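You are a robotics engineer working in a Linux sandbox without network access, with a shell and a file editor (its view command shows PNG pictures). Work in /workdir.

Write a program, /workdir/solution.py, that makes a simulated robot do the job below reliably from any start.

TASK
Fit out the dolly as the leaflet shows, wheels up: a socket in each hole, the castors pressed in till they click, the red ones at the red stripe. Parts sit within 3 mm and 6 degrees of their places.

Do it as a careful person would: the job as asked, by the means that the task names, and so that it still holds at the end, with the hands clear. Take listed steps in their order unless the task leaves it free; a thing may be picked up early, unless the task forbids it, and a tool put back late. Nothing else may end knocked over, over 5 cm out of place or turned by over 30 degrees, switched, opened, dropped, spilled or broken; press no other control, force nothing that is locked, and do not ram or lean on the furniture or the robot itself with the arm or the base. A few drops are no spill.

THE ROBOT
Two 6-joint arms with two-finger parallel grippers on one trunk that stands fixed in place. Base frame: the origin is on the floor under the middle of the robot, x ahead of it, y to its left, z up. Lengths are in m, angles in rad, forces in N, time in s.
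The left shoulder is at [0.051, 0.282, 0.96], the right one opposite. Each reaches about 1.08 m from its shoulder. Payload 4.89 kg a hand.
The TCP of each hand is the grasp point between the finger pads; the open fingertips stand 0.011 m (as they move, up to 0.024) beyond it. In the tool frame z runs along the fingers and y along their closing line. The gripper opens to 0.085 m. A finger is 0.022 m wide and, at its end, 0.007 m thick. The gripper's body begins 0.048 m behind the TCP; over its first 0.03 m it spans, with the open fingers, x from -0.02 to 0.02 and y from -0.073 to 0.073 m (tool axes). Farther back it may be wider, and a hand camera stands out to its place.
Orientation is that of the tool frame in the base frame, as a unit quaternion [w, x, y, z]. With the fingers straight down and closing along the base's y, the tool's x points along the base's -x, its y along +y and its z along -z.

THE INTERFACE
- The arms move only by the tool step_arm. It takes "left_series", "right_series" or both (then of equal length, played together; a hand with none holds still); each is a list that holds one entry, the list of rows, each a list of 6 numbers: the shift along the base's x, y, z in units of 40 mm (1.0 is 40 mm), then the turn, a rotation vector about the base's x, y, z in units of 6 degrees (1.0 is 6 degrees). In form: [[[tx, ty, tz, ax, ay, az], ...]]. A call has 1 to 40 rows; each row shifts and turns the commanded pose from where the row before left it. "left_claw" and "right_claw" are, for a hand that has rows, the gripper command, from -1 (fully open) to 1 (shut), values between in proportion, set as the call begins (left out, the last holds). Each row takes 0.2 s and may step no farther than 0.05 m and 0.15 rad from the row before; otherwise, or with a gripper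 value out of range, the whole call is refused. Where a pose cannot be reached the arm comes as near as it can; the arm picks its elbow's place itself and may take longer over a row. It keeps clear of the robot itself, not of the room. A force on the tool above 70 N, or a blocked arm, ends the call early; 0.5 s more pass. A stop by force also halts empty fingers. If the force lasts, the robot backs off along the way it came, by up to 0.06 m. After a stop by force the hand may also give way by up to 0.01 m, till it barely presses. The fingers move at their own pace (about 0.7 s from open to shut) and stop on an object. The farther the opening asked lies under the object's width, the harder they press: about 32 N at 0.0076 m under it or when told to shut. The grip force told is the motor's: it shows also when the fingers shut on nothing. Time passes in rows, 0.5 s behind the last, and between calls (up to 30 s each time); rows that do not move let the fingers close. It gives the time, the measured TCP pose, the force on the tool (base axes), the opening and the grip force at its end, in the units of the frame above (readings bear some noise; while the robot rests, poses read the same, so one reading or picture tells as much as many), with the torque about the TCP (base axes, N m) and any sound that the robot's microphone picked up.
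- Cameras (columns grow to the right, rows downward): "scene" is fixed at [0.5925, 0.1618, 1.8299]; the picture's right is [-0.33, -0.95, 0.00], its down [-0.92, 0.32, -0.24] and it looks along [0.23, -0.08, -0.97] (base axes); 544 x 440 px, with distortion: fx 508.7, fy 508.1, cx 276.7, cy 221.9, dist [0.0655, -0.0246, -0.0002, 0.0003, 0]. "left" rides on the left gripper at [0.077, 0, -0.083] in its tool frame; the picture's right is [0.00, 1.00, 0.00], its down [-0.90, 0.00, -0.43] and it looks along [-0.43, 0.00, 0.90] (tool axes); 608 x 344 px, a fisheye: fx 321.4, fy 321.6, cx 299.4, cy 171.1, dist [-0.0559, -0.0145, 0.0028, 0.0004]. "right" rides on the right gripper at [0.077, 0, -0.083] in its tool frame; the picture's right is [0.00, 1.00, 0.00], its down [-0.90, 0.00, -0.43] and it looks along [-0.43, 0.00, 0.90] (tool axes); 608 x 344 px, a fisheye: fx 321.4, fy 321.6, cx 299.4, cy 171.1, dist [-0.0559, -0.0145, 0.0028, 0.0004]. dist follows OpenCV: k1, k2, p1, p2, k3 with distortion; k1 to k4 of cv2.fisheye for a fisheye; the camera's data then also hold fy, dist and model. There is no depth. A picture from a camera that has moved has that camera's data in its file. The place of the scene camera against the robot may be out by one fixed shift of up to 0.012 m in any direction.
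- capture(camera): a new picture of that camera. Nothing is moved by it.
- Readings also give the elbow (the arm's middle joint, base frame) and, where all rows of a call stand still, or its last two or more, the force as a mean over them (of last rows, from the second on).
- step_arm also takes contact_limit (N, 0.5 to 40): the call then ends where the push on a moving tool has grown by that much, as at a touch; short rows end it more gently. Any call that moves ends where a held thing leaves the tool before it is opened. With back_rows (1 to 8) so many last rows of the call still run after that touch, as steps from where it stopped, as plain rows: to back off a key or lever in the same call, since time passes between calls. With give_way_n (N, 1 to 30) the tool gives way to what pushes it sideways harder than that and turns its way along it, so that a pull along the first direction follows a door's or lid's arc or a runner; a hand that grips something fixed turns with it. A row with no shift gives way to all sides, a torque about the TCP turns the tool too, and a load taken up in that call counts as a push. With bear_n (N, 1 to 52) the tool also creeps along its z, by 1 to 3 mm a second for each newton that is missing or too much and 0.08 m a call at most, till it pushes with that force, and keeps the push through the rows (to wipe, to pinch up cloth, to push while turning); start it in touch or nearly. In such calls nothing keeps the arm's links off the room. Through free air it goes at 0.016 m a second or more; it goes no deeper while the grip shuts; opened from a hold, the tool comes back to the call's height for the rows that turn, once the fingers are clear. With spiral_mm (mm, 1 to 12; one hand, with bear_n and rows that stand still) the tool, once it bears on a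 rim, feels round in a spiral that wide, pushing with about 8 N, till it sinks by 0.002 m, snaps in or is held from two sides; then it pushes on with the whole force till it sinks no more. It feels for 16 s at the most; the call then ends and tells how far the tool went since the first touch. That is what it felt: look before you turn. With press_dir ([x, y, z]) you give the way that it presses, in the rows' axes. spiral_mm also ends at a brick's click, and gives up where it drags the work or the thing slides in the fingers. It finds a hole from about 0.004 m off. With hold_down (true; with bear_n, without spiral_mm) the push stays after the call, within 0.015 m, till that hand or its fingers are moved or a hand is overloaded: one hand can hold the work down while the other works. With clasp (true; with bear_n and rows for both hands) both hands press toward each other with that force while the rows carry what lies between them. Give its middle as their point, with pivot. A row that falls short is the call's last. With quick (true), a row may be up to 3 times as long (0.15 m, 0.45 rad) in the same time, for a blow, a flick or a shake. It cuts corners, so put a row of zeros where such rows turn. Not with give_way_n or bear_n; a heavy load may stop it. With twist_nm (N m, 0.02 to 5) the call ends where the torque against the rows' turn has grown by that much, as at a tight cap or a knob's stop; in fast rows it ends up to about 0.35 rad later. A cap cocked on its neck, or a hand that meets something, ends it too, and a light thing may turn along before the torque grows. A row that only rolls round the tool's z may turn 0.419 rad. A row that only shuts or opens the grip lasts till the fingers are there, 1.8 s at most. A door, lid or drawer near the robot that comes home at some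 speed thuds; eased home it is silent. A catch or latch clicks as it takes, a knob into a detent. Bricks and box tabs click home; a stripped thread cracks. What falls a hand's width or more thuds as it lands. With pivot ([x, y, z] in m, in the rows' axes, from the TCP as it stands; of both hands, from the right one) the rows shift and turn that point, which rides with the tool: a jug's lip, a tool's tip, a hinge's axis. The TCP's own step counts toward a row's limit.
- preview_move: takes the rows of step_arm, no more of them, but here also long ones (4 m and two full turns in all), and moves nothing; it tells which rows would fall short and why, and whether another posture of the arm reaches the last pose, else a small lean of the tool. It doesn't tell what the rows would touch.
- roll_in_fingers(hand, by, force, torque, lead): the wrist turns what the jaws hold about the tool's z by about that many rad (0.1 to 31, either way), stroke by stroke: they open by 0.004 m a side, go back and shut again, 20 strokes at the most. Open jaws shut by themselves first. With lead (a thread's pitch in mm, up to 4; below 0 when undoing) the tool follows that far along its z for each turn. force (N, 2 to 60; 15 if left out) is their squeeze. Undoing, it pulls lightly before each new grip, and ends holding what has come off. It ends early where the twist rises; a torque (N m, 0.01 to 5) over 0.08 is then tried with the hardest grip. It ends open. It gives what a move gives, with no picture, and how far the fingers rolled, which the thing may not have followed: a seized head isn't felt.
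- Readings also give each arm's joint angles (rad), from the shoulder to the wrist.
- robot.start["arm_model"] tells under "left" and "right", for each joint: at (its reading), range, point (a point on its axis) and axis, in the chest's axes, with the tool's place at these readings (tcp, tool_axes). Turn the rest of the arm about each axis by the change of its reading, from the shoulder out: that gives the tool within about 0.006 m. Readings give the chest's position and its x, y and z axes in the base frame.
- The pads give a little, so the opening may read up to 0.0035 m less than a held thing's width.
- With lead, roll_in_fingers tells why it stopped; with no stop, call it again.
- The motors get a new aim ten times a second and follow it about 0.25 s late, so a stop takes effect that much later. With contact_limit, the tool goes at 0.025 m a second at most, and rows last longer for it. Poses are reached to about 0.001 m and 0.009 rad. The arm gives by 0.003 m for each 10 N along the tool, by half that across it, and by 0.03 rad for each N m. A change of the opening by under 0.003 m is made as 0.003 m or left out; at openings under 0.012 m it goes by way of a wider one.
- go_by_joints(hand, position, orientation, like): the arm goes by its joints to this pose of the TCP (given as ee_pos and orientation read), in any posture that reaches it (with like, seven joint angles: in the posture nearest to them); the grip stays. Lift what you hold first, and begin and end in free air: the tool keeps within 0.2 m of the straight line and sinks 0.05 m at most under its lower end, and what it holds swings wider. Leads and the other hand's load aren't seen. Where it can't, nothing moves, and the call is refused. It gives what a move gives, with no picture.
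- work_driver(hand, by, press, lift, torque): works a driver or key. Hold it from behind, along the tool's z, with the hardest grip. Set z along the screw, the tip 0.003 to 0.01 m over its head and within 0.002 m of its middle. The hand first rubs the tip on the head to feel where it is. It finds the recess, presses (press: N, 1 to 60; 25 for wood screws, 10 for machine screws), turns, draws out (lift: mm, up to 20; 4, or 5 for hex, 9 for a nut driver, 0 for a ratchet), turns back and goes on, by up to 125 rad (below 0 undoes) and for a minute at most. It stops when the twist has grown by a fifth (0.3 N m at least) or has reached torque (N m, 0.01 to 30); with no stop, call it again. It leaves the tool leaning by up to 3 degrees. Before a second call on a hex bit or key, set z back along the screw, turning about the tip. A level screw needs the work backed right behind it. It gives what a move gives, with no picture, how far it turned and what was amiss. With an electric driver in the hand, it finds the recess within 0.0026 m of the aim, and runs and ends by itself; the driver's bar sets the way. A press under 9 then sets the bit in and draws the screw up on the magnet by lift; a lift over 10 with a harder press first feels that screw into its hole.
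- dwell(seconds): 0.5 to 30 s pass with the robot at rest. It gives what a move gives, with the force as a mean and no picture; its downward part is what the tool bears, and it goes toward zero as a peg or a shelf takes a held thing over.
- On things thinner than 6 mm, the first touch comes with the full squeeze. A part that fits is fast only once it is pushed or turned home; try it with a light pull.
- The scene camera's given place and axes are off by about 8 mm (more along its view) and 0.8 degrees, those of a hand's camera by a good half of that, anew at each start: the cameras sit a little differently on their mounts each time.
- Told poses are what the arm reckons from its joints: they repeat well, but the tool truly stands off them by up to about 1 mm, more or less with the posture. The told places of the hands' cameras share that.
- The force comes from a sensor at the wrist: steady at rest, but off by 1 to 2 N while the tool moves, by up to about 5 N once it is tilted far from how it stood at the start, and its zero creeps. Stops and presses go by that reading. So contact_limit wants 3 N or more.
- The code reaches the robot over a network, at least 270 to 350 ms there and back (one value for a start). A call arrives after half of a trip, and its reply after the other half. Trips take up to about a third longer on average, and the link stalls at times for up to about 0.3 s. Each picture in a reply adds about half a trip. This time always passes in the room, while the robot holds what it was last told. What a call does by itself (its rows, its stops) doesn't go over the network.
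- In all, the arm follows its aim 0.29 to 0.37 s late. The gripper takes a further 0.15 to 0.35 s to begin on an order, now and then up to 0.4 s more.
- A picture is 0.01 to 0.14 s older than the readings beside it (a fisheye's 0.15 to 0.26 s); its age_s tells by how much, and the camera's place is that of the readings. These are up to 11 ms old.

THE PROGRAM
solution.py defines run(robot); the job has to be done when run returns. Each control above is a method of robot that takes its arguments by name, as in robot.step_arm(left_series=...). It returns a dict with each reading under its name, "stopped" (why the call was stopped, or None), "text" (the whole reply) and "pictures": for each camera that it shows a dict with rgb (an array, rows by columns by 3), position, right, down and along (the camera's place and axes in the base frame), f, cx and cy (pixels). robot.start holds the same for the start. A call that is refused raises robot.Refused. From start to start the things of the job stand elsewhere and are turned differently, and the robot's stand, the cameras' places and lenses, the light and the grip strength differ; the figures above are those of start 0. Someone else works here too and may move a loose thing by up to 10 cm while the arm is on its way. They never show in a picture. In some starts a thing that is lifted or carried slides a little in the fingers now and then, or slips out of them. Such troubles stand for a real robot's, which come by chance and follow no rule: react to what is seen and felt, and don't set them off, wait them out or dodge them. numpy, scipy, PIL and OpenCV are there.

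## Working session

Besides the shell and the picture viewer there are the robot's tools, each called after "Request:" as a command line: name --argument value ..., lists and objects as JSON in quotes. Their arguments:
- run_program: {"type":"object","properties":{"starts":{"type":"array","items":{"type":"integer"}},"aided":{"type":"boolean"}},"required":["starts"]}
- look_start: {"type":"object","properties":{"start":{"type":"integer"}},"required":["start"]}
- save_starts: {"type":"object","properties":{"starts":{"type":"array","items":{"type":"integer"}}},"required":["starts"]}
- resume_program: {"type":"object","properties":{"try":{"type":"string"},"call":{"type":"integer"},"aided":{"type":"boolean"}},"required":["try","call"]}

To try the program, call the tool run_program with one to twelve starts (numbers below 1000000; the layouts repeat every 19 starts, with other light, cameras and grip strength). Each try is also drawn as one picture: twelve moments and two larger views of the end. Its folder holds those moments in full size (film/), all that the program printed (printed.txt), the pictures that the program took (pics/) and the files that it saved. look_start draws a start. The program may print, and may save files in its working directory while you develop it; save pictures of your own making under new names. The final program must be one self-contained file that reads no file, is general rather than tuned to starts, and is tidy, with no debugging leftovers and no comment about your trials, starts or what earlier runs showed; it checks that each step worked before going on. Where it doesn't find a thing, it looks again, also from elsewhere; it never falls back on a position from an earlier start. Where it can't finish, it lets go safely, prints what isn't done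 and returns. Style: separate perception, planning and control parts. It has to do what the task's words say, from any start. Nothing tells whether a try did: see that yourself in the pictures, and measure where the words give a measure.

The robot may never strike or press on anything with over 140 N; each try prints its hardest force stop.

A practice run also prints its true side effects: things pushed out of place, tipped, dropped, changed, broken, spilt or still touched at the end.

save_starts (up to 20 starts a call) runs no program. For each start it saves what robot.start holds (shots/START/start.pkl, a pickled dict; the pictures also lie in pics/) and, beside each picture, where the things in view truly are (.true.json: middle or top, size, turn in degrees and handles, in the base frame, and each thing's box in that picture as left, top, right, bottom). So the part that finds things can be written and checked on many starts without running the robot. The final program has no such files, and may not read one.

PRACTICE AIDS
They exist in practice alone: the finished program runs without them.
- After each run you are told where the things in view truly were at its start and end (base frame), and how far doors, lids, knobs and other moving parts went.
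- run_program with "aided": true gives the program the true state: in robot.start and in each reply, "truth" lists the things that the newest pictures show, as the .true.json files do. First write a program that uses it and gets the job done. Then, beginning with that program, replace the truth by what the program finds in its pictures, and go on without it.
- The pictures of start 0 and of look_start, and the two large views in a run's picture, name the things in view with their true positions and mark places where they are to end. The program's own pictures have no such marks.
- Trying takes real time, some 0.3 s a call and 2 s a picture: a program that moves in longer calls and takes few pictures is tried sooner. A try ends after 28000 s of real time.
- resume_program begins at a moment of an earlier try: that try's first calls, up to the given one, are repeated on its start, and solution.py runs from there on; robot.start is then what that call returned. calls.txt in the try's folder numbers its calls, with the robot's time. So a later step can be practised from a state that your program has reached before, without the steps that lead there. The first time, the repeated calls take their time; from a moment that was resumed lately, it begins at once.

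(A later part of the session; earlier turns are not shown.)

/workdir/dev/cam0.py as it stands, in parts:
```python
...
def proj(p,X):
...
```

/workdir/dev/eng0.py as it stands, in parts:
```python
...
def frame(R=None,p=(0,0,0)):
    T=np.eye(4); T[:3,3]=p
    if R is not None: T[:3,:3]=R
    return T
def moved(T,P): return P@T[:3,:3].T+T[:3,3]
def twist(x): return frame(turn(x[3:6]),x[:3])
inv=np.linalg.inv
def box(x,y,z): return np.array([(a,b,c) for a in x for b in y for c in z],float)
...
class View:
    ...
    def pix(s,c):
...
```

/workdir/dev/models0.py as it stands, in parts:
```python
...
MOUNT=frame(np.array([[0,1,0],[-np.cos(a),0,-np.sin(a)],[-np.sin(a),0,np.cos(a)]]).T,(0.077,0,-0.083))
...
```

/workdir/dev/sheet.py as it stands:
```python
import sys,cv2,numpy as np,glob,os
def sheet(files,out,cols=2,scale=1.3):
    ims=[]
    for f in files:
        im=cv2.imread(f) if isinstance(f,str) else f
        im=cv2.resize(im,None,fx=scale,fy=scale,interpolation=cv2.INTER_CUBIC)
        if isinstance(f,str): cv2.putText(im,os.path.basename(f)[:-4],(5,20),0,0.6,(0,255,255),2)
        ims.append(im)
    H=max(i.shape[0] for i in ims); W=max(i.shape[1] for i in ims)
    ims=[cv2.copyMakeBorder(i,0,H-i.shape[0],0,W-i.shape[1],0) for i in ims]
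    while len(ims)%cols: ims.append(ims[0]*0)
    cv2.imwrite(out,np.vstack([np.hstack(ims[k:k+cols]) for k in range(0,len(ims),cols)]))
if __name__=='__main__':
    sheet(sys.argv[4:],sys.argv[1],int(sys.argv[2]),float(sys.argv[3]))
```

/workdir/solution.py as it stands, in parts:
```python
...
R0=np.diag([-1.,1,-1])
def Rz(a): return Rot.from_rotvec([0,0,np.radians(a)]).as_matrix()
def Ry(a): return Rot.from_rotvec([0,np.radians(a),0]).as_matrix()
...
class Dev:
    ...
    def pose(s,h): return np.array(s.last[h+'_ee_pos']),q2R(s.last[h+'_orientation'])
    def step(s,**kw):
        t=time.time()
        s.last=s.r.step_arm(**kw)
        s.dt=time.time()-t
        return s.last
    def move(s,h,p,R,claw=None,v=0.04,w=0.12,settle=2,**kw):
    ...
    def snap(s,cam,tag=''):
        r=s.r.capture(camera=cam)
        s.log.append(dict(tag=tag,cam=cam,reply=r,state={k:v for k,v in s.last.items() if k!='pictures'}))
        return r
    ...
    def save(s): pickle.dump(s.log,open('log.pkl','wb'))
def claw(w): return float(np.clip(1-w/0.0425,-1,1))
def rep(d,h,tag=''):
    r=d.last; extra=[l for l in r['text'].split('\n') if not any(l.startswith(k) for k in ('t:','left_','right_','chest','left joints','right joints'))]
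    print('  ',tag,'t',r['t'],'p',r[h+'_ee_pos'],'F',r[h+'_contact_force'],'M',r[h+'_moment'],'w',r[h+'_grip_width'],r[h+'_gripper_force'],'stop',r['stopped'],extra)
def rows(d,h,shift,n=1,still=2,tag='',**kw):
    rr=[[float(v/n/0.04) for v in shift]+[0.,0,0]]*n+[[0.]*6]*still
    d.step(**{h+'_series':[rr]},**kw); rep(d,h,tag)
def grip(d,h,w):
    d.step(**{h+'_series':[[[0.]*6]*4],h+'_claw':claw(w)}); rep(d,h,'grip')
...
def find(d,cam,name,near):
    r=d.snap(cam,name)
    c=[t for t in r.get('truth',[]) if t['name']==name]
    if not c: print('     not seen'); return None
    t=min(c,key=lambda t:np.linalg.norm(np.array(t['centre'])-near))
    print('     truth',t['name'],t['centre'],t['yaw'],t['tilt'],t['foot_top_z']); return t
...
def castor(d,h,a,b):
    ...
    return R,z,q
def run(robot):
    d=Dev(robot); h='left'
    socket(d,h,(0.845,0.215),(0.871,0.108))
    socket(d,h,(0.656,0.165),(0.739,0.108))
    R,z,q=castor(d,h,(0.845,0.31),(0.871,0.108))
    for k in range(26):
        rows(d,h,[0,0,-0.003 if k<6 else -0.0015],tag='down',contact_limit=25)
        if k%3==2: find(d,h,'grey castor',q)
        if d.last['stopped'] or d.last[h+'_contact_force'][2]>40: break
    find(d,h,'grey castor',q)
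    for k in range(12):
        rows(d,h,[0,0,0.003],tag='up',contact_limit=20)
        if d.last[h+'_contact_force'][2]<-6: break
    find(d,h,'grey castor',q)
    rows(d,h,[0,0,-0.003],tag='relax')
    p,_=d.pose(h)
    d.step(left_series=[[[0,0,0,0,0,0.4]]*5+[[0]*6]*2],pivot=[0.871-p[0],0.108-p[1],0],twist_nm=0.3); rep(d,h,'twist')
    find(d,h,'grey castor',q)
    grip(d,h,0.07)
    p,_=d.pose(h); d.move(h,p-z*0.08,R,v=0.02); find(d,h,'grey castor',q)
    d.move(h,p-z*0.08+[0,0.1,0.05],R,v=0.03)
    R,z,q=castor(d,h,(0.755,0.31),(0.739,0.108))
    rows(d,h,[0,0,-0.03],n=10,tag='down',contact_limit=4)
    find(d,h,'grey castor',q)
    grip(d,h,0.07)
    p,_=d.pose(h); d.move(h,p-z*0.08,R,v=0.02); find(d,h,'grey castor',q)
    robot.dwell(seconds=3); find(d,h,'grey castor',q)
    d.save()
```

```bash
cd /workdir; grep -n spiral runs/007_start9/printed.txt | cut -c200-; python3 - <<'E'
import pickle,json,glob,numpy as np
s=pickle.load(open('shots/0/start.pkl','rb'))
for h in ('left','right'):
    m=s['arm_model'][h]; print(h, m if not isinstance(m,dict) else '')
    if isinstance(m,dict):
        for k,v in m.items():
            if isinstance(v,list) and isinstance(v[0],dict):
                for j in v: print('  ',j)
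            else: print('  ',k,v)
print([k for k in s])
for d in sorted(glob.glob('shots/*'),key=lambda x:int(x.split('/')[1])):
    T={}
    for f in glob.glob(d+'/**/*.true.json',recursive=True):
        j=json.load(open(f)); L=j if isinstance(j,list) else j.get('things',j)
        for t in L: T[t['name']]=t
    b=T.get('green work board') or T.get('dolly deck')
    s=pickle.load(open(d+'/start.pkl','rb'))
    o=[(k,np.round(np.array(t['centre'])-(b['centre'] if b else 0),3).tolist(),t['yaw'],t['size'],t['tilt']) for k,t in T.items() if 'castor' not in k and 'deck' not in k and 'board' not in k]
    print(d,b and b['centre'],o,s['chest position'],s['chest axes'][0])
E
```

```text
ded pose is now the measured one ['the left tool went since the first touch: [-0.0002, -0.0004, -0.0208]', 'stopped in row 5 (left hand): it sank and bears again, or is held from two sides; the commanded pose is now the measured one']
ded pose is now the measured one ['the left tool went since the first touch: [0.0, -0.0014, -0.021]', 'stopped in row 5 (left hand): it sank and bears again, or is held from two sides; the commanded pose is now the measured one']
left 
   at [0.06266, -0.09948, 0.0, 1.79751, 1.69768, 1.57062, 0.06196]
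   range [[-2.96706, 2.96706], [-1.65806, 1.95477], [0.0, 0.0], [0.03491, 2.86234], [-1.15192, 4.76475], [-2.96706, 2.96706], [-3.05433, 3.05433]]
   point [[0.06, 0.42, 0.0], [0.0514, 0.2823, 0.0], [0.0514, 0.2823, 0.0], [0.0174, 0.4157, 0.4229], [0.4055, 0.3913, 0.3732], [0.3975, 0.2646, 0.3732], [0.4973, 0.2583, 0.2732]]
   axis [[0.0, 0.0, -1.0], [0.0626, 0.998, 0.0], [0.0, 0.0, 0.0], [0.0626, 0.998, 0.0], [-0.0626, -0.998, 0.0], [0.998, -0.0626, -0.0001], [0.0001, 0.0002, 1.0]]
   slides [False, False, False, False, False, False, False]
   tcp [0.4973, 0.2583, 0.1312]
   tool_axes [[-1.0, 0.0006, 0.0001], [0.0006, 1.0, -0.0002], [-0.0001, -0.0002, -1.0]]
right 
   at [0.27035, 0.11816, 0.0, 1.62804, 1.74568, 1.57027, 0.2714]
   range [[-2.96706, 2.96706], [-1.65806, 1.95477], [0.0, 0.0], [0.03491, 2.86234], [-1.15192, 4.76475], [-2.96706, 2.96706], [-3.05433, 3.05433]]
   point [[0.06, -0.42, 0.0], [0.0231, -0.287, 0.0], [0.0231, -0.287, 0.0], [0.1064, -0.3999, 0.422], [0.4784, -0.2968, 0.3536], [0.4445, -0.1744, 0.3536], [0.5408, -0.1476, 0.2536]]
   axis [[0.0, 0.0, 1.0], [-0.2671, 0.9637, 0.0], [0.0, 0.0, 0.0], [-0.2671, 0.9637, 0.0], [0.2671, -0.9637, 0.0], [-0.9637, -0.2671, 0.0005], [-0.0006, 0.0004, -1.0]]
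   slides [False, False, False, False, False, False, False]
   tcp [0.5407, -0.1476, 0.1115]
   tool_axes [[-1.0, 0.0011, 0.0006], [0.0011, 1.0, 0.0004], [-0.0006, 0.0004, -1.0]]
['stopped', 'text', 't', 'left_ee_pos', 'left_orientation', 'left_contact_force', 'left_moment', 'left_grip_width', 'left_gripper_force', 'left_joint angles', 'left_elbow', 'right_ee_pos', 'right_orientation', 'right_contact_force', 'right_moment', 'right_grip_width', 'right_gripper_force', 'right_joint angles', 'right_elbow', 'chest position', 'chest axes', 'pictures', 'arm_model']
shots/0 None [] [-0.0, 0.0, 0.9599] [1.0, -0.0004, 0.0]
shots/1 None [] [-0.0, 0.0, 0.96] [1.0, -0.0004, 0.0]
shots/2 [0.855, 0.05, 0.766] [] [0.0001, 0.0, 0.9601] [1.0, -0.0004, 0.0]
shots/3 [0.805, 0.0, 0.761] [] [-0.0002, 0.0, 0.96] [1.0, -0.0004, 0.0]
shots/4 [0.805, 0.05, 0.761] [] [0.0, 0.0, 0.9602] [1.0, -0.0004, 0.0]
shots/5 [0.805, 0.1, 0.761] [] [0.0, 0.0001, 0.9601] [1.0, -0.0004, 0.0]
shots/6 [0.805, 0.0, 0.761] [] [0.0001, 0.0, 0.9601] [1.0, -0.0004, 0.0]
shots/7 [0.805, 0.15, 0.761] [] [-0.0001, -0.0003, 0.9598] [1.0, -0.0004, 0.0]
shots/8 None [] [-0.0002, -0.0001, 0.9599] [1.0, -0.0004, 0.0]
shots/9 [0.805, 0.0, 0.761] [] [-0.0001, -0.0, 0.9599] [1.0, -0.0004, 0.0]
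shots/10 None [] [-0.0002, 0.0001, 0.9601] [1.0, -0.0004, 0.0]
shots/11 None [] [0.0, -0.0001, 0.9602] [1.0, 0.0, 0.0]
shots/12 None [] [0.0001, -0.0, 0.96] [1.0, -0.0004, 0.0]
shots/13 [0.805, 0.05, 0.761] [] [-0.0, 0.0001, 0.9602] [1.0, -0.0004, 0.0]
shots/14 [0.805, 0.05, 0.761] [] [0.0002, 0.0001, 0.9599] [1.0, -0.0004, 0.0]
shots/15 [0.855, 0.0, 0.766] [] [0.0002, -0.0001, 0.96] [1.0, -0.0004, 0.0]
shots/16 [0.805, 0.05, 0.761] [] [-0.0, -0.0001, 0.96] [1.0, 0.0, 0.0]
shots/17 [0.805, 0.15, 0.761] [] [-0.0001, 0.0, 0.96] [1.0, -0.0004, 0.0]
shots/18 [0.805, 0.05, 0.766] [] [-0.0001, -0.0001, 0.9602] [1.0, -0.0004, 0.0]
shots/19 None [] [-0.0, 0.0, 0.96] [1.0, -0.0004, 0.0]
shots/20 None [] [-0.0, 0.0, 0.9601] [1.0, -0.0004, 0.0]
shots/21 [0.855, 0.05, 0.761] [] [0.0, 0.0, 0.9601] [1.0, -0.0004, 0.0]
shots/34 None [] [0.0, -0.0001, 0.96] [1.0, -0.0004, 0.0]
shots/36 [0.805, 0.15, 0.761] [] [0.0001, 0.0001, 0.9599] [1.0, -0.0004, 0.0]
shots/55 [0.805, 0.15, 0.761] [] [0.0, 0.0001, 0.96] [1.0, -0.0004, 0.0]
shots/1000 [0.805, -0.05, 0.761] [] [-0.0, 0.0, 0.96] [1.0, -0.0004, 0.0]
shots/54321 None [] [-0.0, -0.0001, 0.9601] [1.0, -0.0004, 0.0]
shots/999983 [0.805, 0.05, 0.766] [] [-0.0001, 0.0001, 0.9601] [1.0, -0.0004, 0.0]
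```

```bash
cd /workdir; cp solution.py dev/exp7.py; python3 - <<'E'
s=open('dev/exp7.py').read()
s=s[:s.index('def run(robot):')]
s+='''
def run(robot):
    d=Dev(robot); h='left'
    d.move('left',[0.55,0.2,0.95],R0)
    R=Rz(90)@Ry(-60)@R0
    d.move('right',[0.55,-0.1,1.05],R); 
    for yaw,w in ((0,0.085),(90,0.085),(90,0.05),(90,0.028),(90,0.0),(-45,0.05)):
        d.move('left',[0.55,0.2,0.95],Rz(yaw)@R0,claw=claw(w),settle=6); d.snap('right','shape')
    d.move('right',[0.5,-0.4,1.05],R0)
    d.move('left',[0.6,0.2,0.95],R0)
    a=(0.845,0.215); b=(0.871,0.108); R=R0
    d.move(h,[a[0],a[1],0.86],R,claw=claw(0.045))
    d.move(h,[a[0],a[1],0.799],R,v=0.015); grip(d,h,0.0)
    d.move(h,[a[0],a[1],0.86],R,v=0.02)
    d.move(h,[b[0],b[1],0.86],R,v=0.03)
    d.move(h,[b[0],b[1],0.832],R,v=0.015)
    rows(d,h,[0,0,0],n=1,still=2,tag='spiral',bear_n=12,spiral_mm=4,press_dir=[0,0,-1])
    for f in (0,20,35):
        if f: rows(d,h,[0,0,0],n=1,still=8,tag='bear',bear_n=f,press_dir=[0,0,-1])
        rows(d,h,[0,0,0],n=1,still=3,tag='rest')
        find(d,h,'castor socket',[b[0],b[1],0.77])
        rows(d,h,[0,0,0.008],n=4,tag='pull',contact_limit=5)
        find(d,h,'castor socket',[b[0],b[1],0.77])
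        rows(d,h,[0,0,-0.012],n=4,tag='down',contact_limit=5)
    grip(d,h,0.05)
    d.move(h,[b[0],b[1],0.88],R,v=0.02)
    R,z,q=castor(d,h,(0.845,0.31),(0.871,0.108))
    rows(d,h,[0,0,-0.03],n=10,tag='down',contact_limit=4)
    p,_=d.pose(h)
    d.step(left_series=[[[0,0,0,0,0,1]]*6+[[0]*6]*2],pivot=[0.871-p[0],0.108-p[1],0],twist_nm=0.5); rep(d,h,'twist')
    find(d,h,'grey castor',q)
    rows(d,h,[0,0,0],n=1,still=12,tag='bear',bear_n=35,press_dir=[0,0,-1])
    rows(d,h,[0,0,0],n=1,still=3,tag='rest')
    find(d,h,'grey castor',q)
    for k in range(8):
        rows(d,h,[0,0,0.002],tag='up')
        find(d,h,'grey castor',q); find(d,h,'castor socket',q)
    d.save()
'''
open('solution.py','w').write(s)
E
```

```text
(no output)
```

Request:
run_program --starts '[9]' --aided true

```text
start 9: the program ran to its end; ended at 136 s after 81 calls; force stops 0; side effects: dolly castor is still touched; picture: runs/008_start9/film.png
truly, at the start (base frame, m): castor socket middle [0.845, 0.215, 0.767], turned -90.0 degrees; castor socket middle [0.656, 0.165, 0.767], turned 171.0 degrees; castor socket middle [0.908, -0.298, 0.767], turned 101.0 degrees; castor socket middle [0.762, -0.274, 0.767], turned 53.0 degrees; grey castor middle [0.845, 0.299, 0.801], turned -90.0 degrees; grey castor middle [0.755, 0.299, 0.801], turned -90.0 degrees; red braked castor middle [0.897, -0.354, 0.767], turned 58.0 degrees; red braked castor middle [0.766, -0.398, 0.767], turned 16.0 degrees; dolly deck middle [0.805, 0.0, 0.766], turned -90.0 degrees; green work board middle [0.805, 0.0, 0.761], turned -90.0 degrees
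truly, at the end (base frame, m): castor socket middle [0.871, 0.107, 0.774], turned -72.0 degrees; castor socket middle [0.656, 0.165, 0.767], turned 171.0 degrees; castor socket middle [0.908, -0.299, 0.767], turned 101.0 degrees; castor socket middle [0.762, -0.274, 0.767], turned 53.0 degrees; grey castor middle [0.878, 0.098, 0.809], turned -51.0 degrees; grey castor middle [0.755, 0.299, 0.801], turned -90.0 degrees; red braked castor middle [0.897, -0.355, 0.767], turned 58.0 degrees; red braked castor middle [0.766, -0.398, 0.767], turned 16.0 degrees; dolly deck middle [0.804, -0.001, 0.766], turned -90.0 degrees; green work board middle [0.805, 0.0, 0.761], turned -90.0 degrees; leaflet middle [1.14, 0.044, 0.873], turned -87.0 degrees
ow's line, as far along as the tool got"]
   twist t 109.1 p [0.8775, 0.0972, 0.8368] F [1.5, 0.2, -1.1] M [0.14, 0.17, 0.05] w 0.0496 39.0 stop None []
     truth grey castor [0.876, 0.098, 0.813] -51.0 4 [0.766, 0.86]
   bear t 113.2 p [0.8797, 0.0977, 0.8316] F [0.3, 5.8, 33.3] M [0.28, -0.02, 0.1] w 0.0496 38.4 stop None ['heard: snap']
   rest t 114.9 p [0.8797, 0.0976, 0.8316] F [0.8, 5.1, 33.0] M [0.32, -0.01, 0.11] w 0.0496 38.9 stop None []
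     truth grey castor [0.878, 0.098, 0.809] -51.0 0 [0.763, 0.854]
   up t 117.0 p [0.8797, 0.0975, 0.8316] F [1.7, 4.7, 29.8] M [0.27, -0.03, 0.27] w 0.0496 38.4 stop None []
     truth grey castor [0.878, 0.098, 0.809] -51.0 0 [0.763, 0.854]
     truth castor socket [0.872, 0.107, 0.774] -72.0 0 [0.759, 0.789]
   up t 119.6 p [0.8797, 0.0974, 0.8316] F [3.7, 1.9, 26.2] M [0.22, -0.09, 0.31] w 0.0496 38.9 stop None []
     truth grey castor [0.878, 0.098, 0.809] -51.0 0 [0.763, 0.854]
     truth castor socket [0.871, 0.107, 0.774] -72.0 0 [0.759, 0.789]
   up t 122.1 p [0.8796, 0.0974, 0.8316] F [4.3, 1.6, 23.0] M [0.18, -0.1, 0.26] w 0.0496 38.9 stop None []
     truth grey castor [0.878, 0.098, 0.809] -51.0 0 [0.763, 0.854]
     truth castor socket [0.871, 0.107, 0.774] -72.0 0 [0.759, 0.789]
   up t 124.7 p [0.8796, 0.0973, 0.8317] F [5.1, 1.2, 19.6] M [0.1, -0.11, 0.28] w 0.0496 38.6 stop None []
     truth grey castor [0.878, 0.098, 0.809] -51.0 0 [0.763, 0.854]
     truth castor socket [0.871, 0.107, 0.774] -72.0 0 [0.759, 0.789]
   up t 127.2 p [0.8795, 0.0973, 0.8317] F [5.5, 0.5, 16.3] M [0.09, -0.16, 0.29] w 0.0496 38.8 stop None []
     truth grey castor [0.878, 0.098, 0.809] -51.0 0 [0.763, 0.854]
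     truth castor socket [0.871, 0.107, 0.774] -72.0 0 [0.759, 0.789]
   up t 129.9 p [0.8794, 0.0973, 0.8317] F [6.7, -0.1, 13.2] M [0.04, -0.13, 0.31] w 0.0496 38.5 stop None []
     truth grey castor [0.878, 0.098, 0.809] -51.0 0 [0.763, 0.854]
     truth castor socket [0.871, 0.107, 0.774] -72.0 0 [0.759, 0.789]
   up t 132.4 p [0.8793, 0.0973, 0.8317] F [7.1, -0.6, 10.0] M [-0.01, -0.17, 0.33] w 0.0496 38.8 stop None []
     truth grey castor [0.878, 0.098, 0.809] -51.0 0 [0.763, 0.854]
     truth castor socket [0.871, 0.107, 0.774] -72.0 0 [0.759, 0.789]
   up t 134.9 p [0.8792, 0.0973, 0.8317] F [8.1, -0.9, 6.7] M [-0.09, -0.17, 0.36] w 0.0496 38.3 stop None []
     truth grey castor [0.878, 0.098, 0.809] -51.0 0 [0.763, 0.854]
     truth castor socket [0.871, 0.107, 0.774] -72.0 0 [0.759, 0.789]
```

```bash
cd /workdir; cut -c1-200 runs/008_start9/printed.txt | sed -n 14,56p; python3 - <<'E'
import sys; sys.path.insert(0,'dev')
import pickle,numpy as np,cv2
from cam0 import proj
from sheet import sheet
log=pickle.load(open('runs/008_start9/log.pkl','rb'))
ims=[]
for e in log[:6]:
    p=e['reply']['pictures']['right']; st=e['state']; t=np.array(st['left_ee_pos'])
    v=t-p['position']; v[2]=0; v/=np.linalg.norm(v); u=np.array([1.,0,0])
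    res=0.0006; a=np.arange(-0.15,0.15,res); z=np.arange(0.33,-0.04,-res)
    X=t+a[None,:,None]*u+z[:,None,None]*np.array([0,0,1.])
    uv=proj(p,X).astype(np.float32); im=cv2.remap(p['rgb'][:,:,::-1],uv[...,0],uv[...,1],cv2.INTER_CUBIC).copy()
    for g in np.arange(-0.14,0.15,0.02): im[::5,int(round((g+0.15)/res))]=(255,255,0) if abs(g)>1e-6 else (0,0,255)
    for g in np.arange(-0.02,0.33,0.02): im[int(round((0.33-g)/res)),::5]=(255,255,0) if abs(g)>1e-6 else (0,0,255)
    ims.append(im); print(p['position'],t)
sheet(ims,'v/a.png',3,1)
E
```

```text
left t 47.0 n 4 err [ 0.3 -0.2  0. ] [0.23 0.   0.  ] F [-0.3, -0.1, -0.5] w 0.0282 None [] dt 0.8
left t 49.1 n 4 err [0.1 0.  0.2] [-0.11 -0.11  0.  ] F [-0.2, 0.2, 0.1] w 0.0282 None [] dt 0.9
left t 50.9 n 2 err [-0.4  0.1 -0.2] [-0.11 -0.11  0.  ] F [-0.1, -0.1, 0.1] w 0.0282 None [] dt 0.6
   spiral t 59.4 p [0.8701, 0.1065, 0.807] F [-0.7, 1.0, 0.9] M [-0.03, -0.07, 0.0] w 0.0282 38.7 stop stopped in row 3 (left hand): it sank and bears again, or is held from two sides; the commanded p
   rest t 61.1 p [0.8701, 0.1065, 0.807] F [-0.4, 1.3, 0.4] M [0.04, -0.08, 0.0] w 0.0282 39.1 stop None []
     truth castor socket [0.871, 0.107, 0.774] -89.0 1 [0.759, 0.79]
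   pull t 63.8 p [0.8701, 0.1065, 0.8144] F [-0.1, -0.1, -0.5] M [0.0, -0.06, -0.01] w 0.0282 38.4 stop None []
     truth castor socket [0.871, 0.107, 0.782] -89.0 1 [0.767, 0.797]
   down t 66.1 p [0.8704, 0.1065, 0.8068] F [-0.2, -0.1, 0.6] M [0.01, -0.06, 0.02] w 0.0282 39.5 stop stopped in row 5 (left hand): the force on the tool changed by as much as was asked; the commande
   bear t 68.8 p [0.8707, 0.1066, 0.8063] F [-6.1, 1.9, 19.2] M [-0.08, 0.05, -0.02] w 0.0282 39.0 stop None []
   rest t 70.6 p [0.8709, 0.1065, 0.8063] F [-5.5, 1.8, 19.0] M [-0.07, 0.05, -0.02] w 0.0282 38.1 stop None []
     truth castor socket [0.872, 0.107, 0.774] -90.0 0 [0.759, 0.789]
   pull t 72.6 p [0.8711, 0.1065, 0.8065] F [-1.0, 0.2, 2.7] M [-0.02, -0.08, 0.02] w 0.0282 38.8 stop stopped in row 3 (left hand): the force on the tool changed by as much as was asked; the commande
     truth castor socket [0.872, 0.107, 0.774] -89.0 0 [0.759, 0.789]
   down t 74.6 p [0.8709, 0.1065, 0.8065] F [-1.1, 0.3, 1.6] M [-0.02, -0.09, 0.01] w 0.0282 38.5 stop stopped in row 3 (left hand): the force on the tool changed by as much as was asked; the commande
   bear t 77.4 p [0.8717, 0.1064, 0.8032] F [-7.0, 3.7, 33.7] M [0.02, 0.12, 0.01] w 0.0282 38.7 stop None []
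   rest t 79.1 p [0.8718, 0.1063, 0.8032] F [-6.5, 3.7, 33.9] M [-0.01, 0.16, 0.0] w 0.0282 38.8 stop None []
     truth castor socket [0.872, 0.107, 0.774] -90.0 0 [0.759, 0.789]
   pull t 80.9 p [0.8712, 0.1063, 0.8033] F [1.4, 0.8, 1.2] M [-0.02, -0.04, 0.03] w 0.0282 38.7 stop stopped in row 3 (left hand): the force on the tool changed by as much as was asked; the commanded
     truth castor socket [0.871, 0.107, 0.774] -90.0 0 [0.759, 0.789]
   down t 82.9 p [0.8713, 0.1064, 0.8033] F [0.0, 0.6, 0.8] M [0.0, -0.11, 0.02] w 0.0282 38.8 stop stopped in row 3 (left hand): the force on the tool changed by as much as was asked; the commanded p
   grip t 85.1 p [0.8704, 0.1061, 0.8035] F [-0.2, 0.1, -0.1] M [0.0, -0.05, 0.01] w 0.0499 0.0 stop None []
left t 87.3 n 4 err [ 0.1  0.6 -0.4] [0.34 0.11 0.23] F [-0.2, -0.2, -0.1] w 0.0499 None [] dt 0.7
left t 89.8 n 6 err [-0.2 -0.3 -0.2] [ 0.31 -0.02 -0.27] F [0.5, -0.8, 1.5] w 0.0694 None [] dt 0.6
left t 92.4 n 6 err [ 0.4  0.  -0.1] [-0.2  -0.02  0.3 ] F [0.4, -1.0, 1.4] w 0.0694 None [] dt 0.6
   grip t 94.8 p [0.8438, 0.2969, 0.8248] F [0.8, -0.8, 4.1] M [0.14, 0.14, 0.04] w 0.0496 38.3 stop None []
left t 97.4 n 6 err [-0.2  0.  -0.1] [-0.19 -0.02 -0.17] F [0.7, -1.1, -0.2] w 0.0496 None [] dt 1.0
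     truth grey castor [0.845, 0.299, 0.861] -90.0 0 [0.816, 0.907]
left t 100.7 n 7 err [ 0.3 -0.4 -0.4] [ 0.03 -0.02 -0.11] F [0.5, -0.5, 0.2] w 0.0496 None [] dt 1.1
     truth grey castor [0.871, 0.097, 0.861] -90.0 0 [0.815, 0.907]
corr [0.     0.     0.0005]
left t 103.1 n 3 err [ 0.  -0.1  0.6] [ 0.03 -0.02 -0.11] F [0.5, -0.8, 0.9] w 0.0496 None [] dt 0.8
     truth grey castor [0.871, 0.097, 0.837] -90.0 0 [0.792, 0.883]
   down t 106.5 p [0.8699, 0.0951, 0.8365] F [4.4, -0.7, 0.7] M [0.23, 0.16, 0.04] w 0.0496 37.7 stop stopped in row 10 (left hand): the force on the tool changed by as much as was asked; the commande
   twist t 109.1 p [0.8775, 0.0972, 0.8368] F [1.5, 0.2, -1.1] M [0.14, 0.17, 0.05] w 0.0496 39.0 stop None []
     truth grey castor [0.876, 0.098, 0.813] -51.0 4 [0.766, 0.86]
   bear t 113.2 p [0.8797, 0.0977, 0.8316] F [0.3, 5.8, 33.3] M [0.28, -0.02, 0.1] w 0.0496 38.4 stop None ['heard: snap']
   rest t 114.9 p [0.8797, 0.0976, 0.8316] F [0.8, 5.1, 33.0] M [0.32, -0.01, 0.11] w 0.0496 38.9 stop None []
     truth grey castor [0.878, 0.098, 0.809] -51.0 0 [0.763, 0.854]
   up t 117.0 p [0.8797, 0.0975, 0.8316] F [1.7, 4.7, 29.8] M [0.27, -0.03, 0.27] w 0.0496 38.4 stop None []
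     truth grey castor [0.878, 0.098, 0.809] -51.0 0 [0.763, 0.854]
     truth castor socket [0.872, 0.107, 0.774] -72.0 0 [0.759, 0.789]
   up t 119.6 p [0.8797, 0.0974, 0.8316] F [3.7, 1.9, 26.2] M [0.22, -0.09, 0.31] w 0.0496 38.9 stop None []
[ 0.5507 -0.2056  1.0229] [0.5497 0.1999 0.95  ]
[ 0.5507 -0.2057  1.0229] [0.5498 0.1998 0.9501]
[ 0.5507 -0.2057  1.0229] [0.5507 0.2001 0.9502]
[ 0.5507 -0.2057  1.0229] [0.5499 0.1998 0.9502]
[ 0.5507 -0.2057  1.0229] [0.5498 0.1998 0.9493]
[ 0.5507 -0.2057  1.0229] [0.5498 0.2002 0.9497]
```

View /workdir/v/a.png

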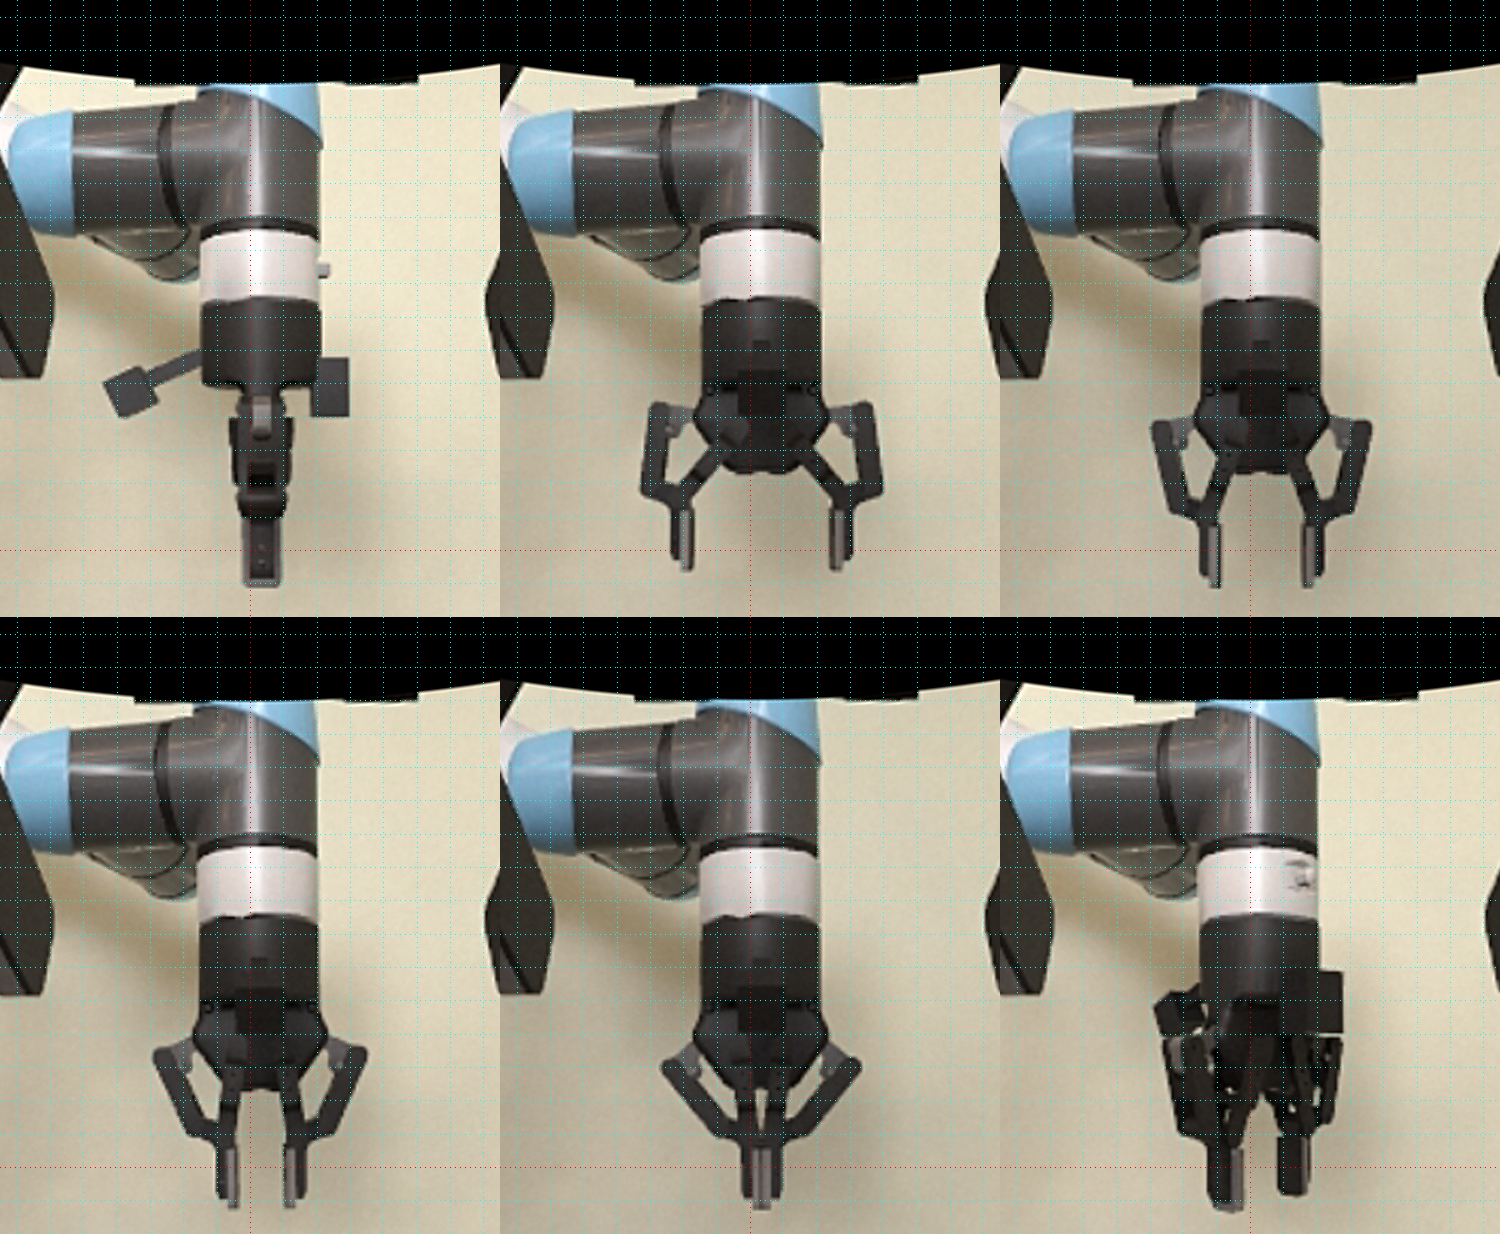

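```bash
cd /workdir; python3 - <<'E'
import sys; sys.path.insert(0,'dev')
import pickle,numpy as np,cv2
from cam0 import proj
from sheet import sheet
deck={0:(.855,.1),1:(.905,-.05),2:(.855,.05),3:(.805,0),4:(.805,.05),5:(.805,.1),6:(.805,0),7:(.805,.15),8:(.805,.05),9:(.805,0),10:(.905,.1),11:(.805,-.05),12:(.805,-.05),13:(.805,.05),14:(.805,.05),15:(.855,0),16:(.805,.05),17:(.805,.15),18:(.805,.05)}
ims=[]
for s in range(19):
    p=pickle.load(open(f'shots/{s}/start.pkl','rb'))['pictures']['scene']
    res=0.0034; a=np.arange(0.9,-0.8,-res); b=np.arange(0.65,-0.4,-res)
    X=np.stack(np.broadcast_arrays(deck[s][0]+b[:,None],deck[s][1]+a[None,:],0.74),-1)
    uv=proj(p,X).astype(np.float32); im=cv2.remap(p['rgb'][:,:,::-1],uv[...,0],uv[...,1],cv2.INTER_LINEAR).copy()
    for g in (0.64,): im[::3,int((0.9-g)/res)]=(255,255,0)
    for g in (0.235,): im[int((0.65-g)/res),::3]=(255,255,0)
    cv2.putText(im,str(s),(5,20),0,0.7,(0,255,255),2); ims.append(im)
sheet(ims,'v/a.png',4,1)
E
```

```text
(no output)
```

View /workdir/v/a.png

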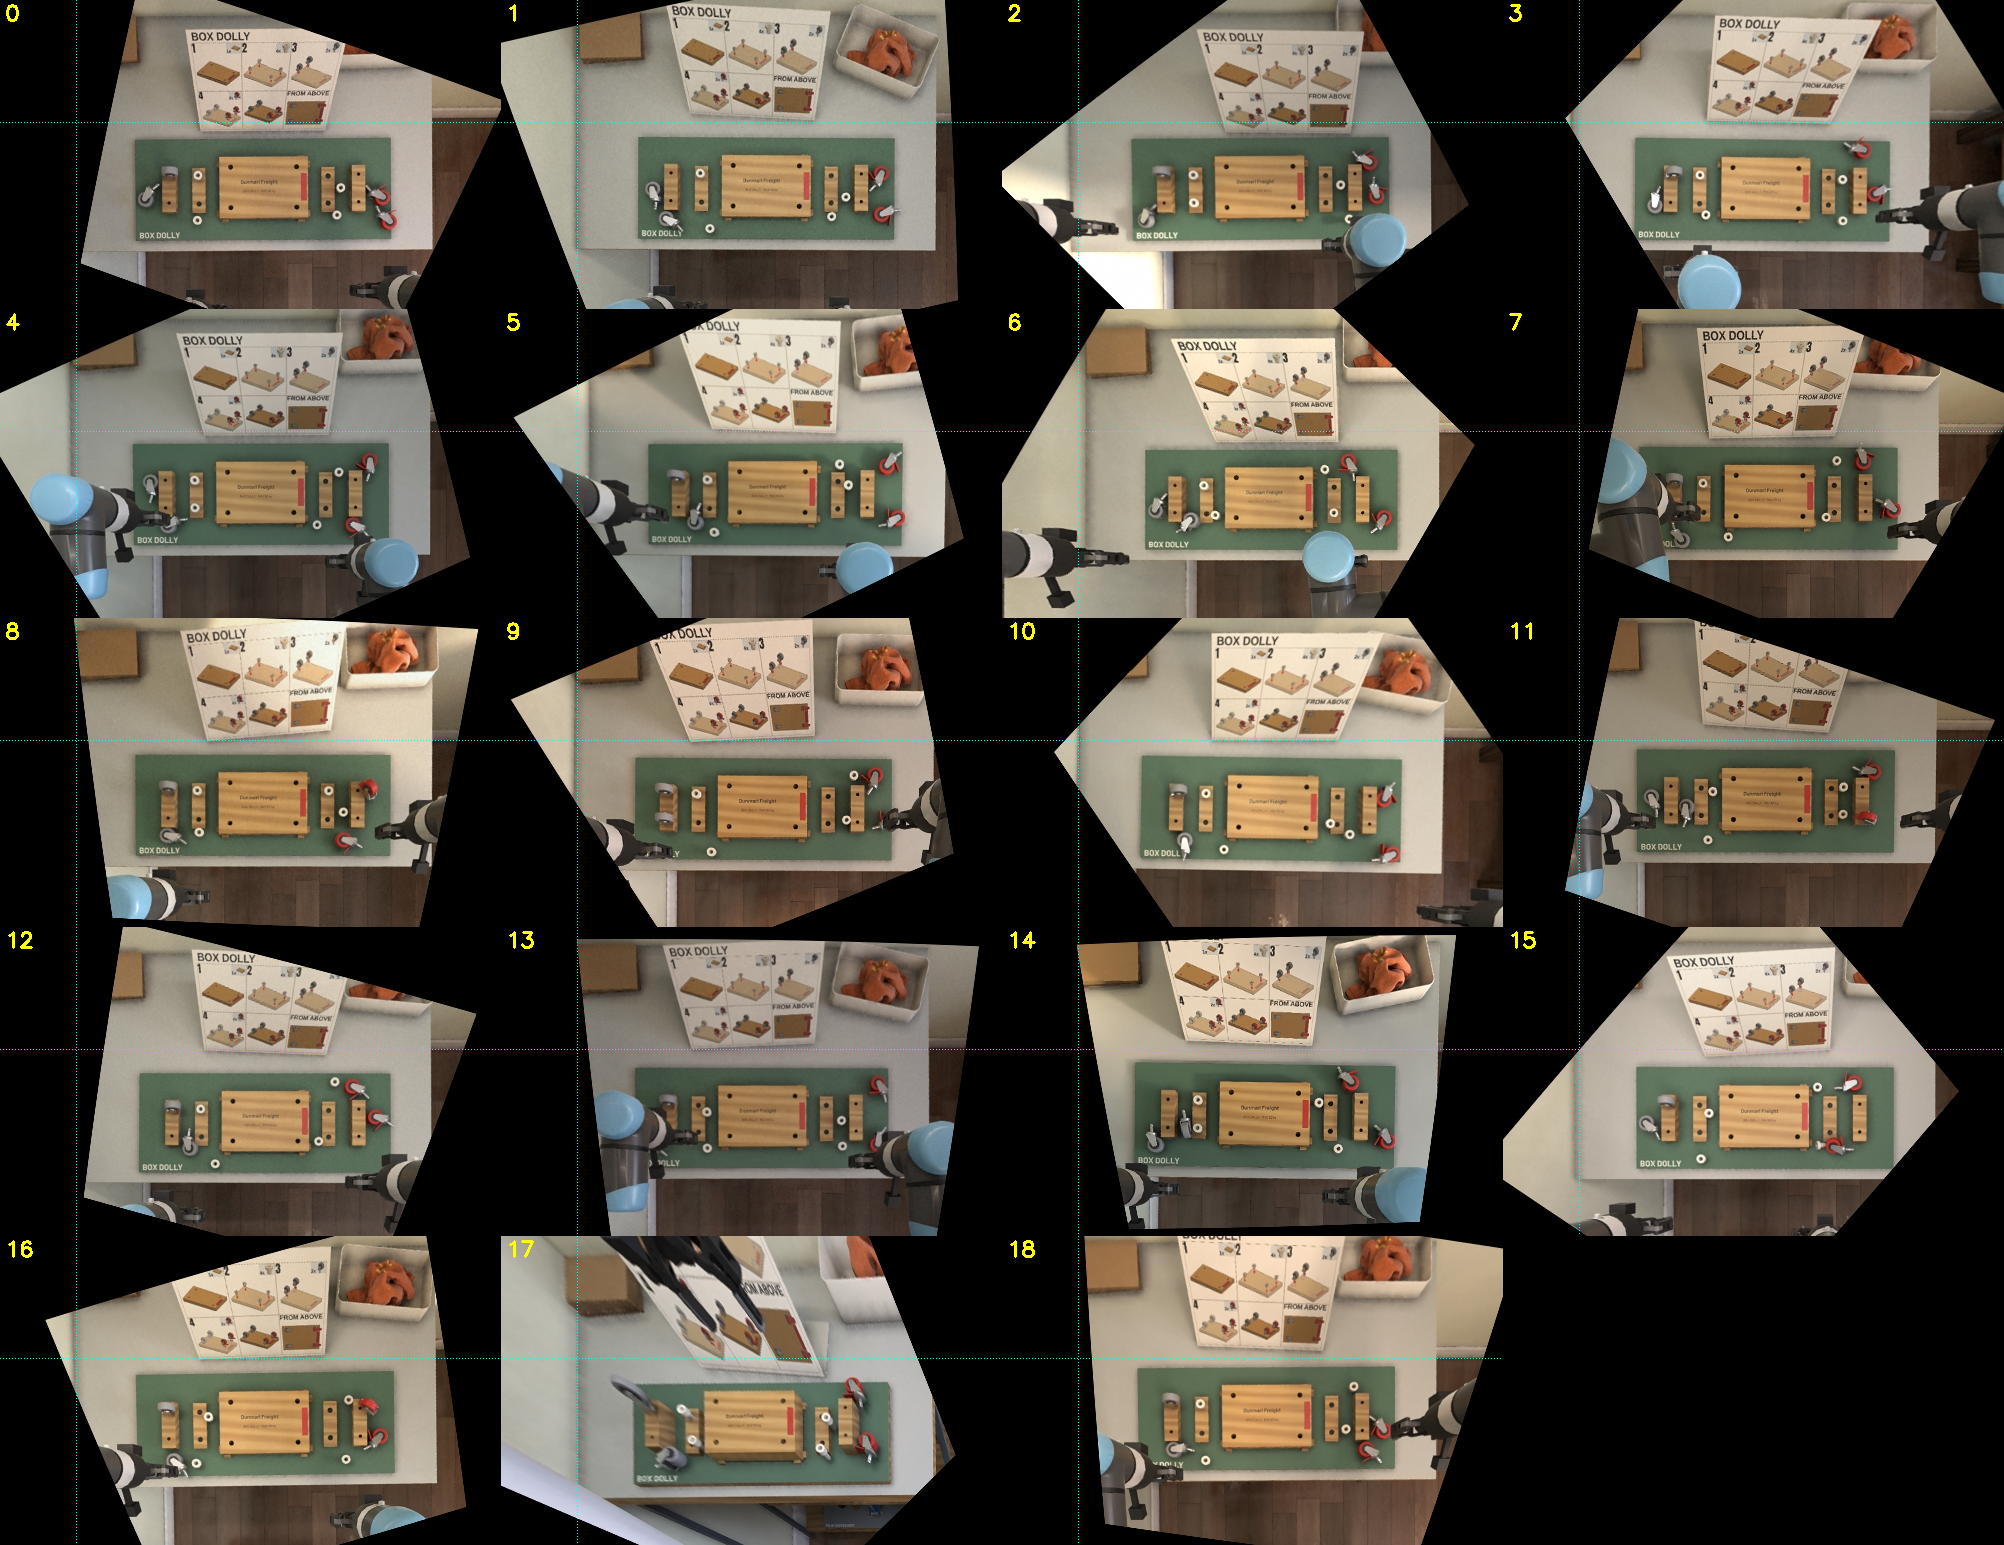

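```bash
cd /workdir; python3 - <<'E'
import sys; sys.path.insert(0,'dev')
from models0 import *
from sheet import sheet
log=pickle.load(open('runs/003_start0/log.pkl','rb'))
D=dict(left=np.array([2.56,-0.7,4.81,-3.5,4.33,0.91])/1000,right=np.array([-4.91,-1.22,-4.16,-1.68,-3.3,1.44])/1000)
B=frame(Rz(-90),(0.855,0.1,0.752))
def stops(a=0.125,b=0.08,h=0.012,t=0.012,l=0.01,g=0.001):
    S=[]
    for s in (-1,1):
        for u in (-1,1):
            S+= [box((s*(a-l),s*(a+l)),(u*(0.1+g),u*(0.1+g+t)),(0,h)),box((s*(0.145+g),s*(0.145+g+t)),(u*(b-l),u*(b+l)),(0,h))]
    return S
ims=[]
for e in log:
    if e['cam']=='scene': continue
    v=View(e['reply']['pictures'][e['cam']],e['cam']); st=e['state']; h=e['cam']
    v.tool=frame((v.told@inv(MOUNT))[:3,:3],st[h+'_ee_pos']); v.T=v.tool@MOUNT@twist(D[h])
    M=inv(v.T)@B
    for c in ((-0.14,-0.1,0.01),(0.14,-0.1,0.01),(0.14,.1,0.01),(-0.14,.1,0.01)):
        q=moved(M,np.array([c]))[0]; uv=v.pix(q)
        if np.linalg.norm(q)<0.21 and 60<uv[0]<548 and 50<uv[1]<260:
            im=cv2.resize(v.rgb[:,:,::-1],None,fx=3,fy=3,interpolation=cv2.INTER_CUBIC)
            for S in stops():
                for u in (v.pix(moved(M,S))+0.5)*3-0.5: cv2.circle(im,tuple(np.round(u).astype(int)),2,(255,255,0),-1)
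            ims.append(cv2.getRectSubPix(im,(400,400),tuple(uv*3)))
print(len(ims)); sheet(ims[:8],'v/a.png',4,1)
E
```

```text
2
```

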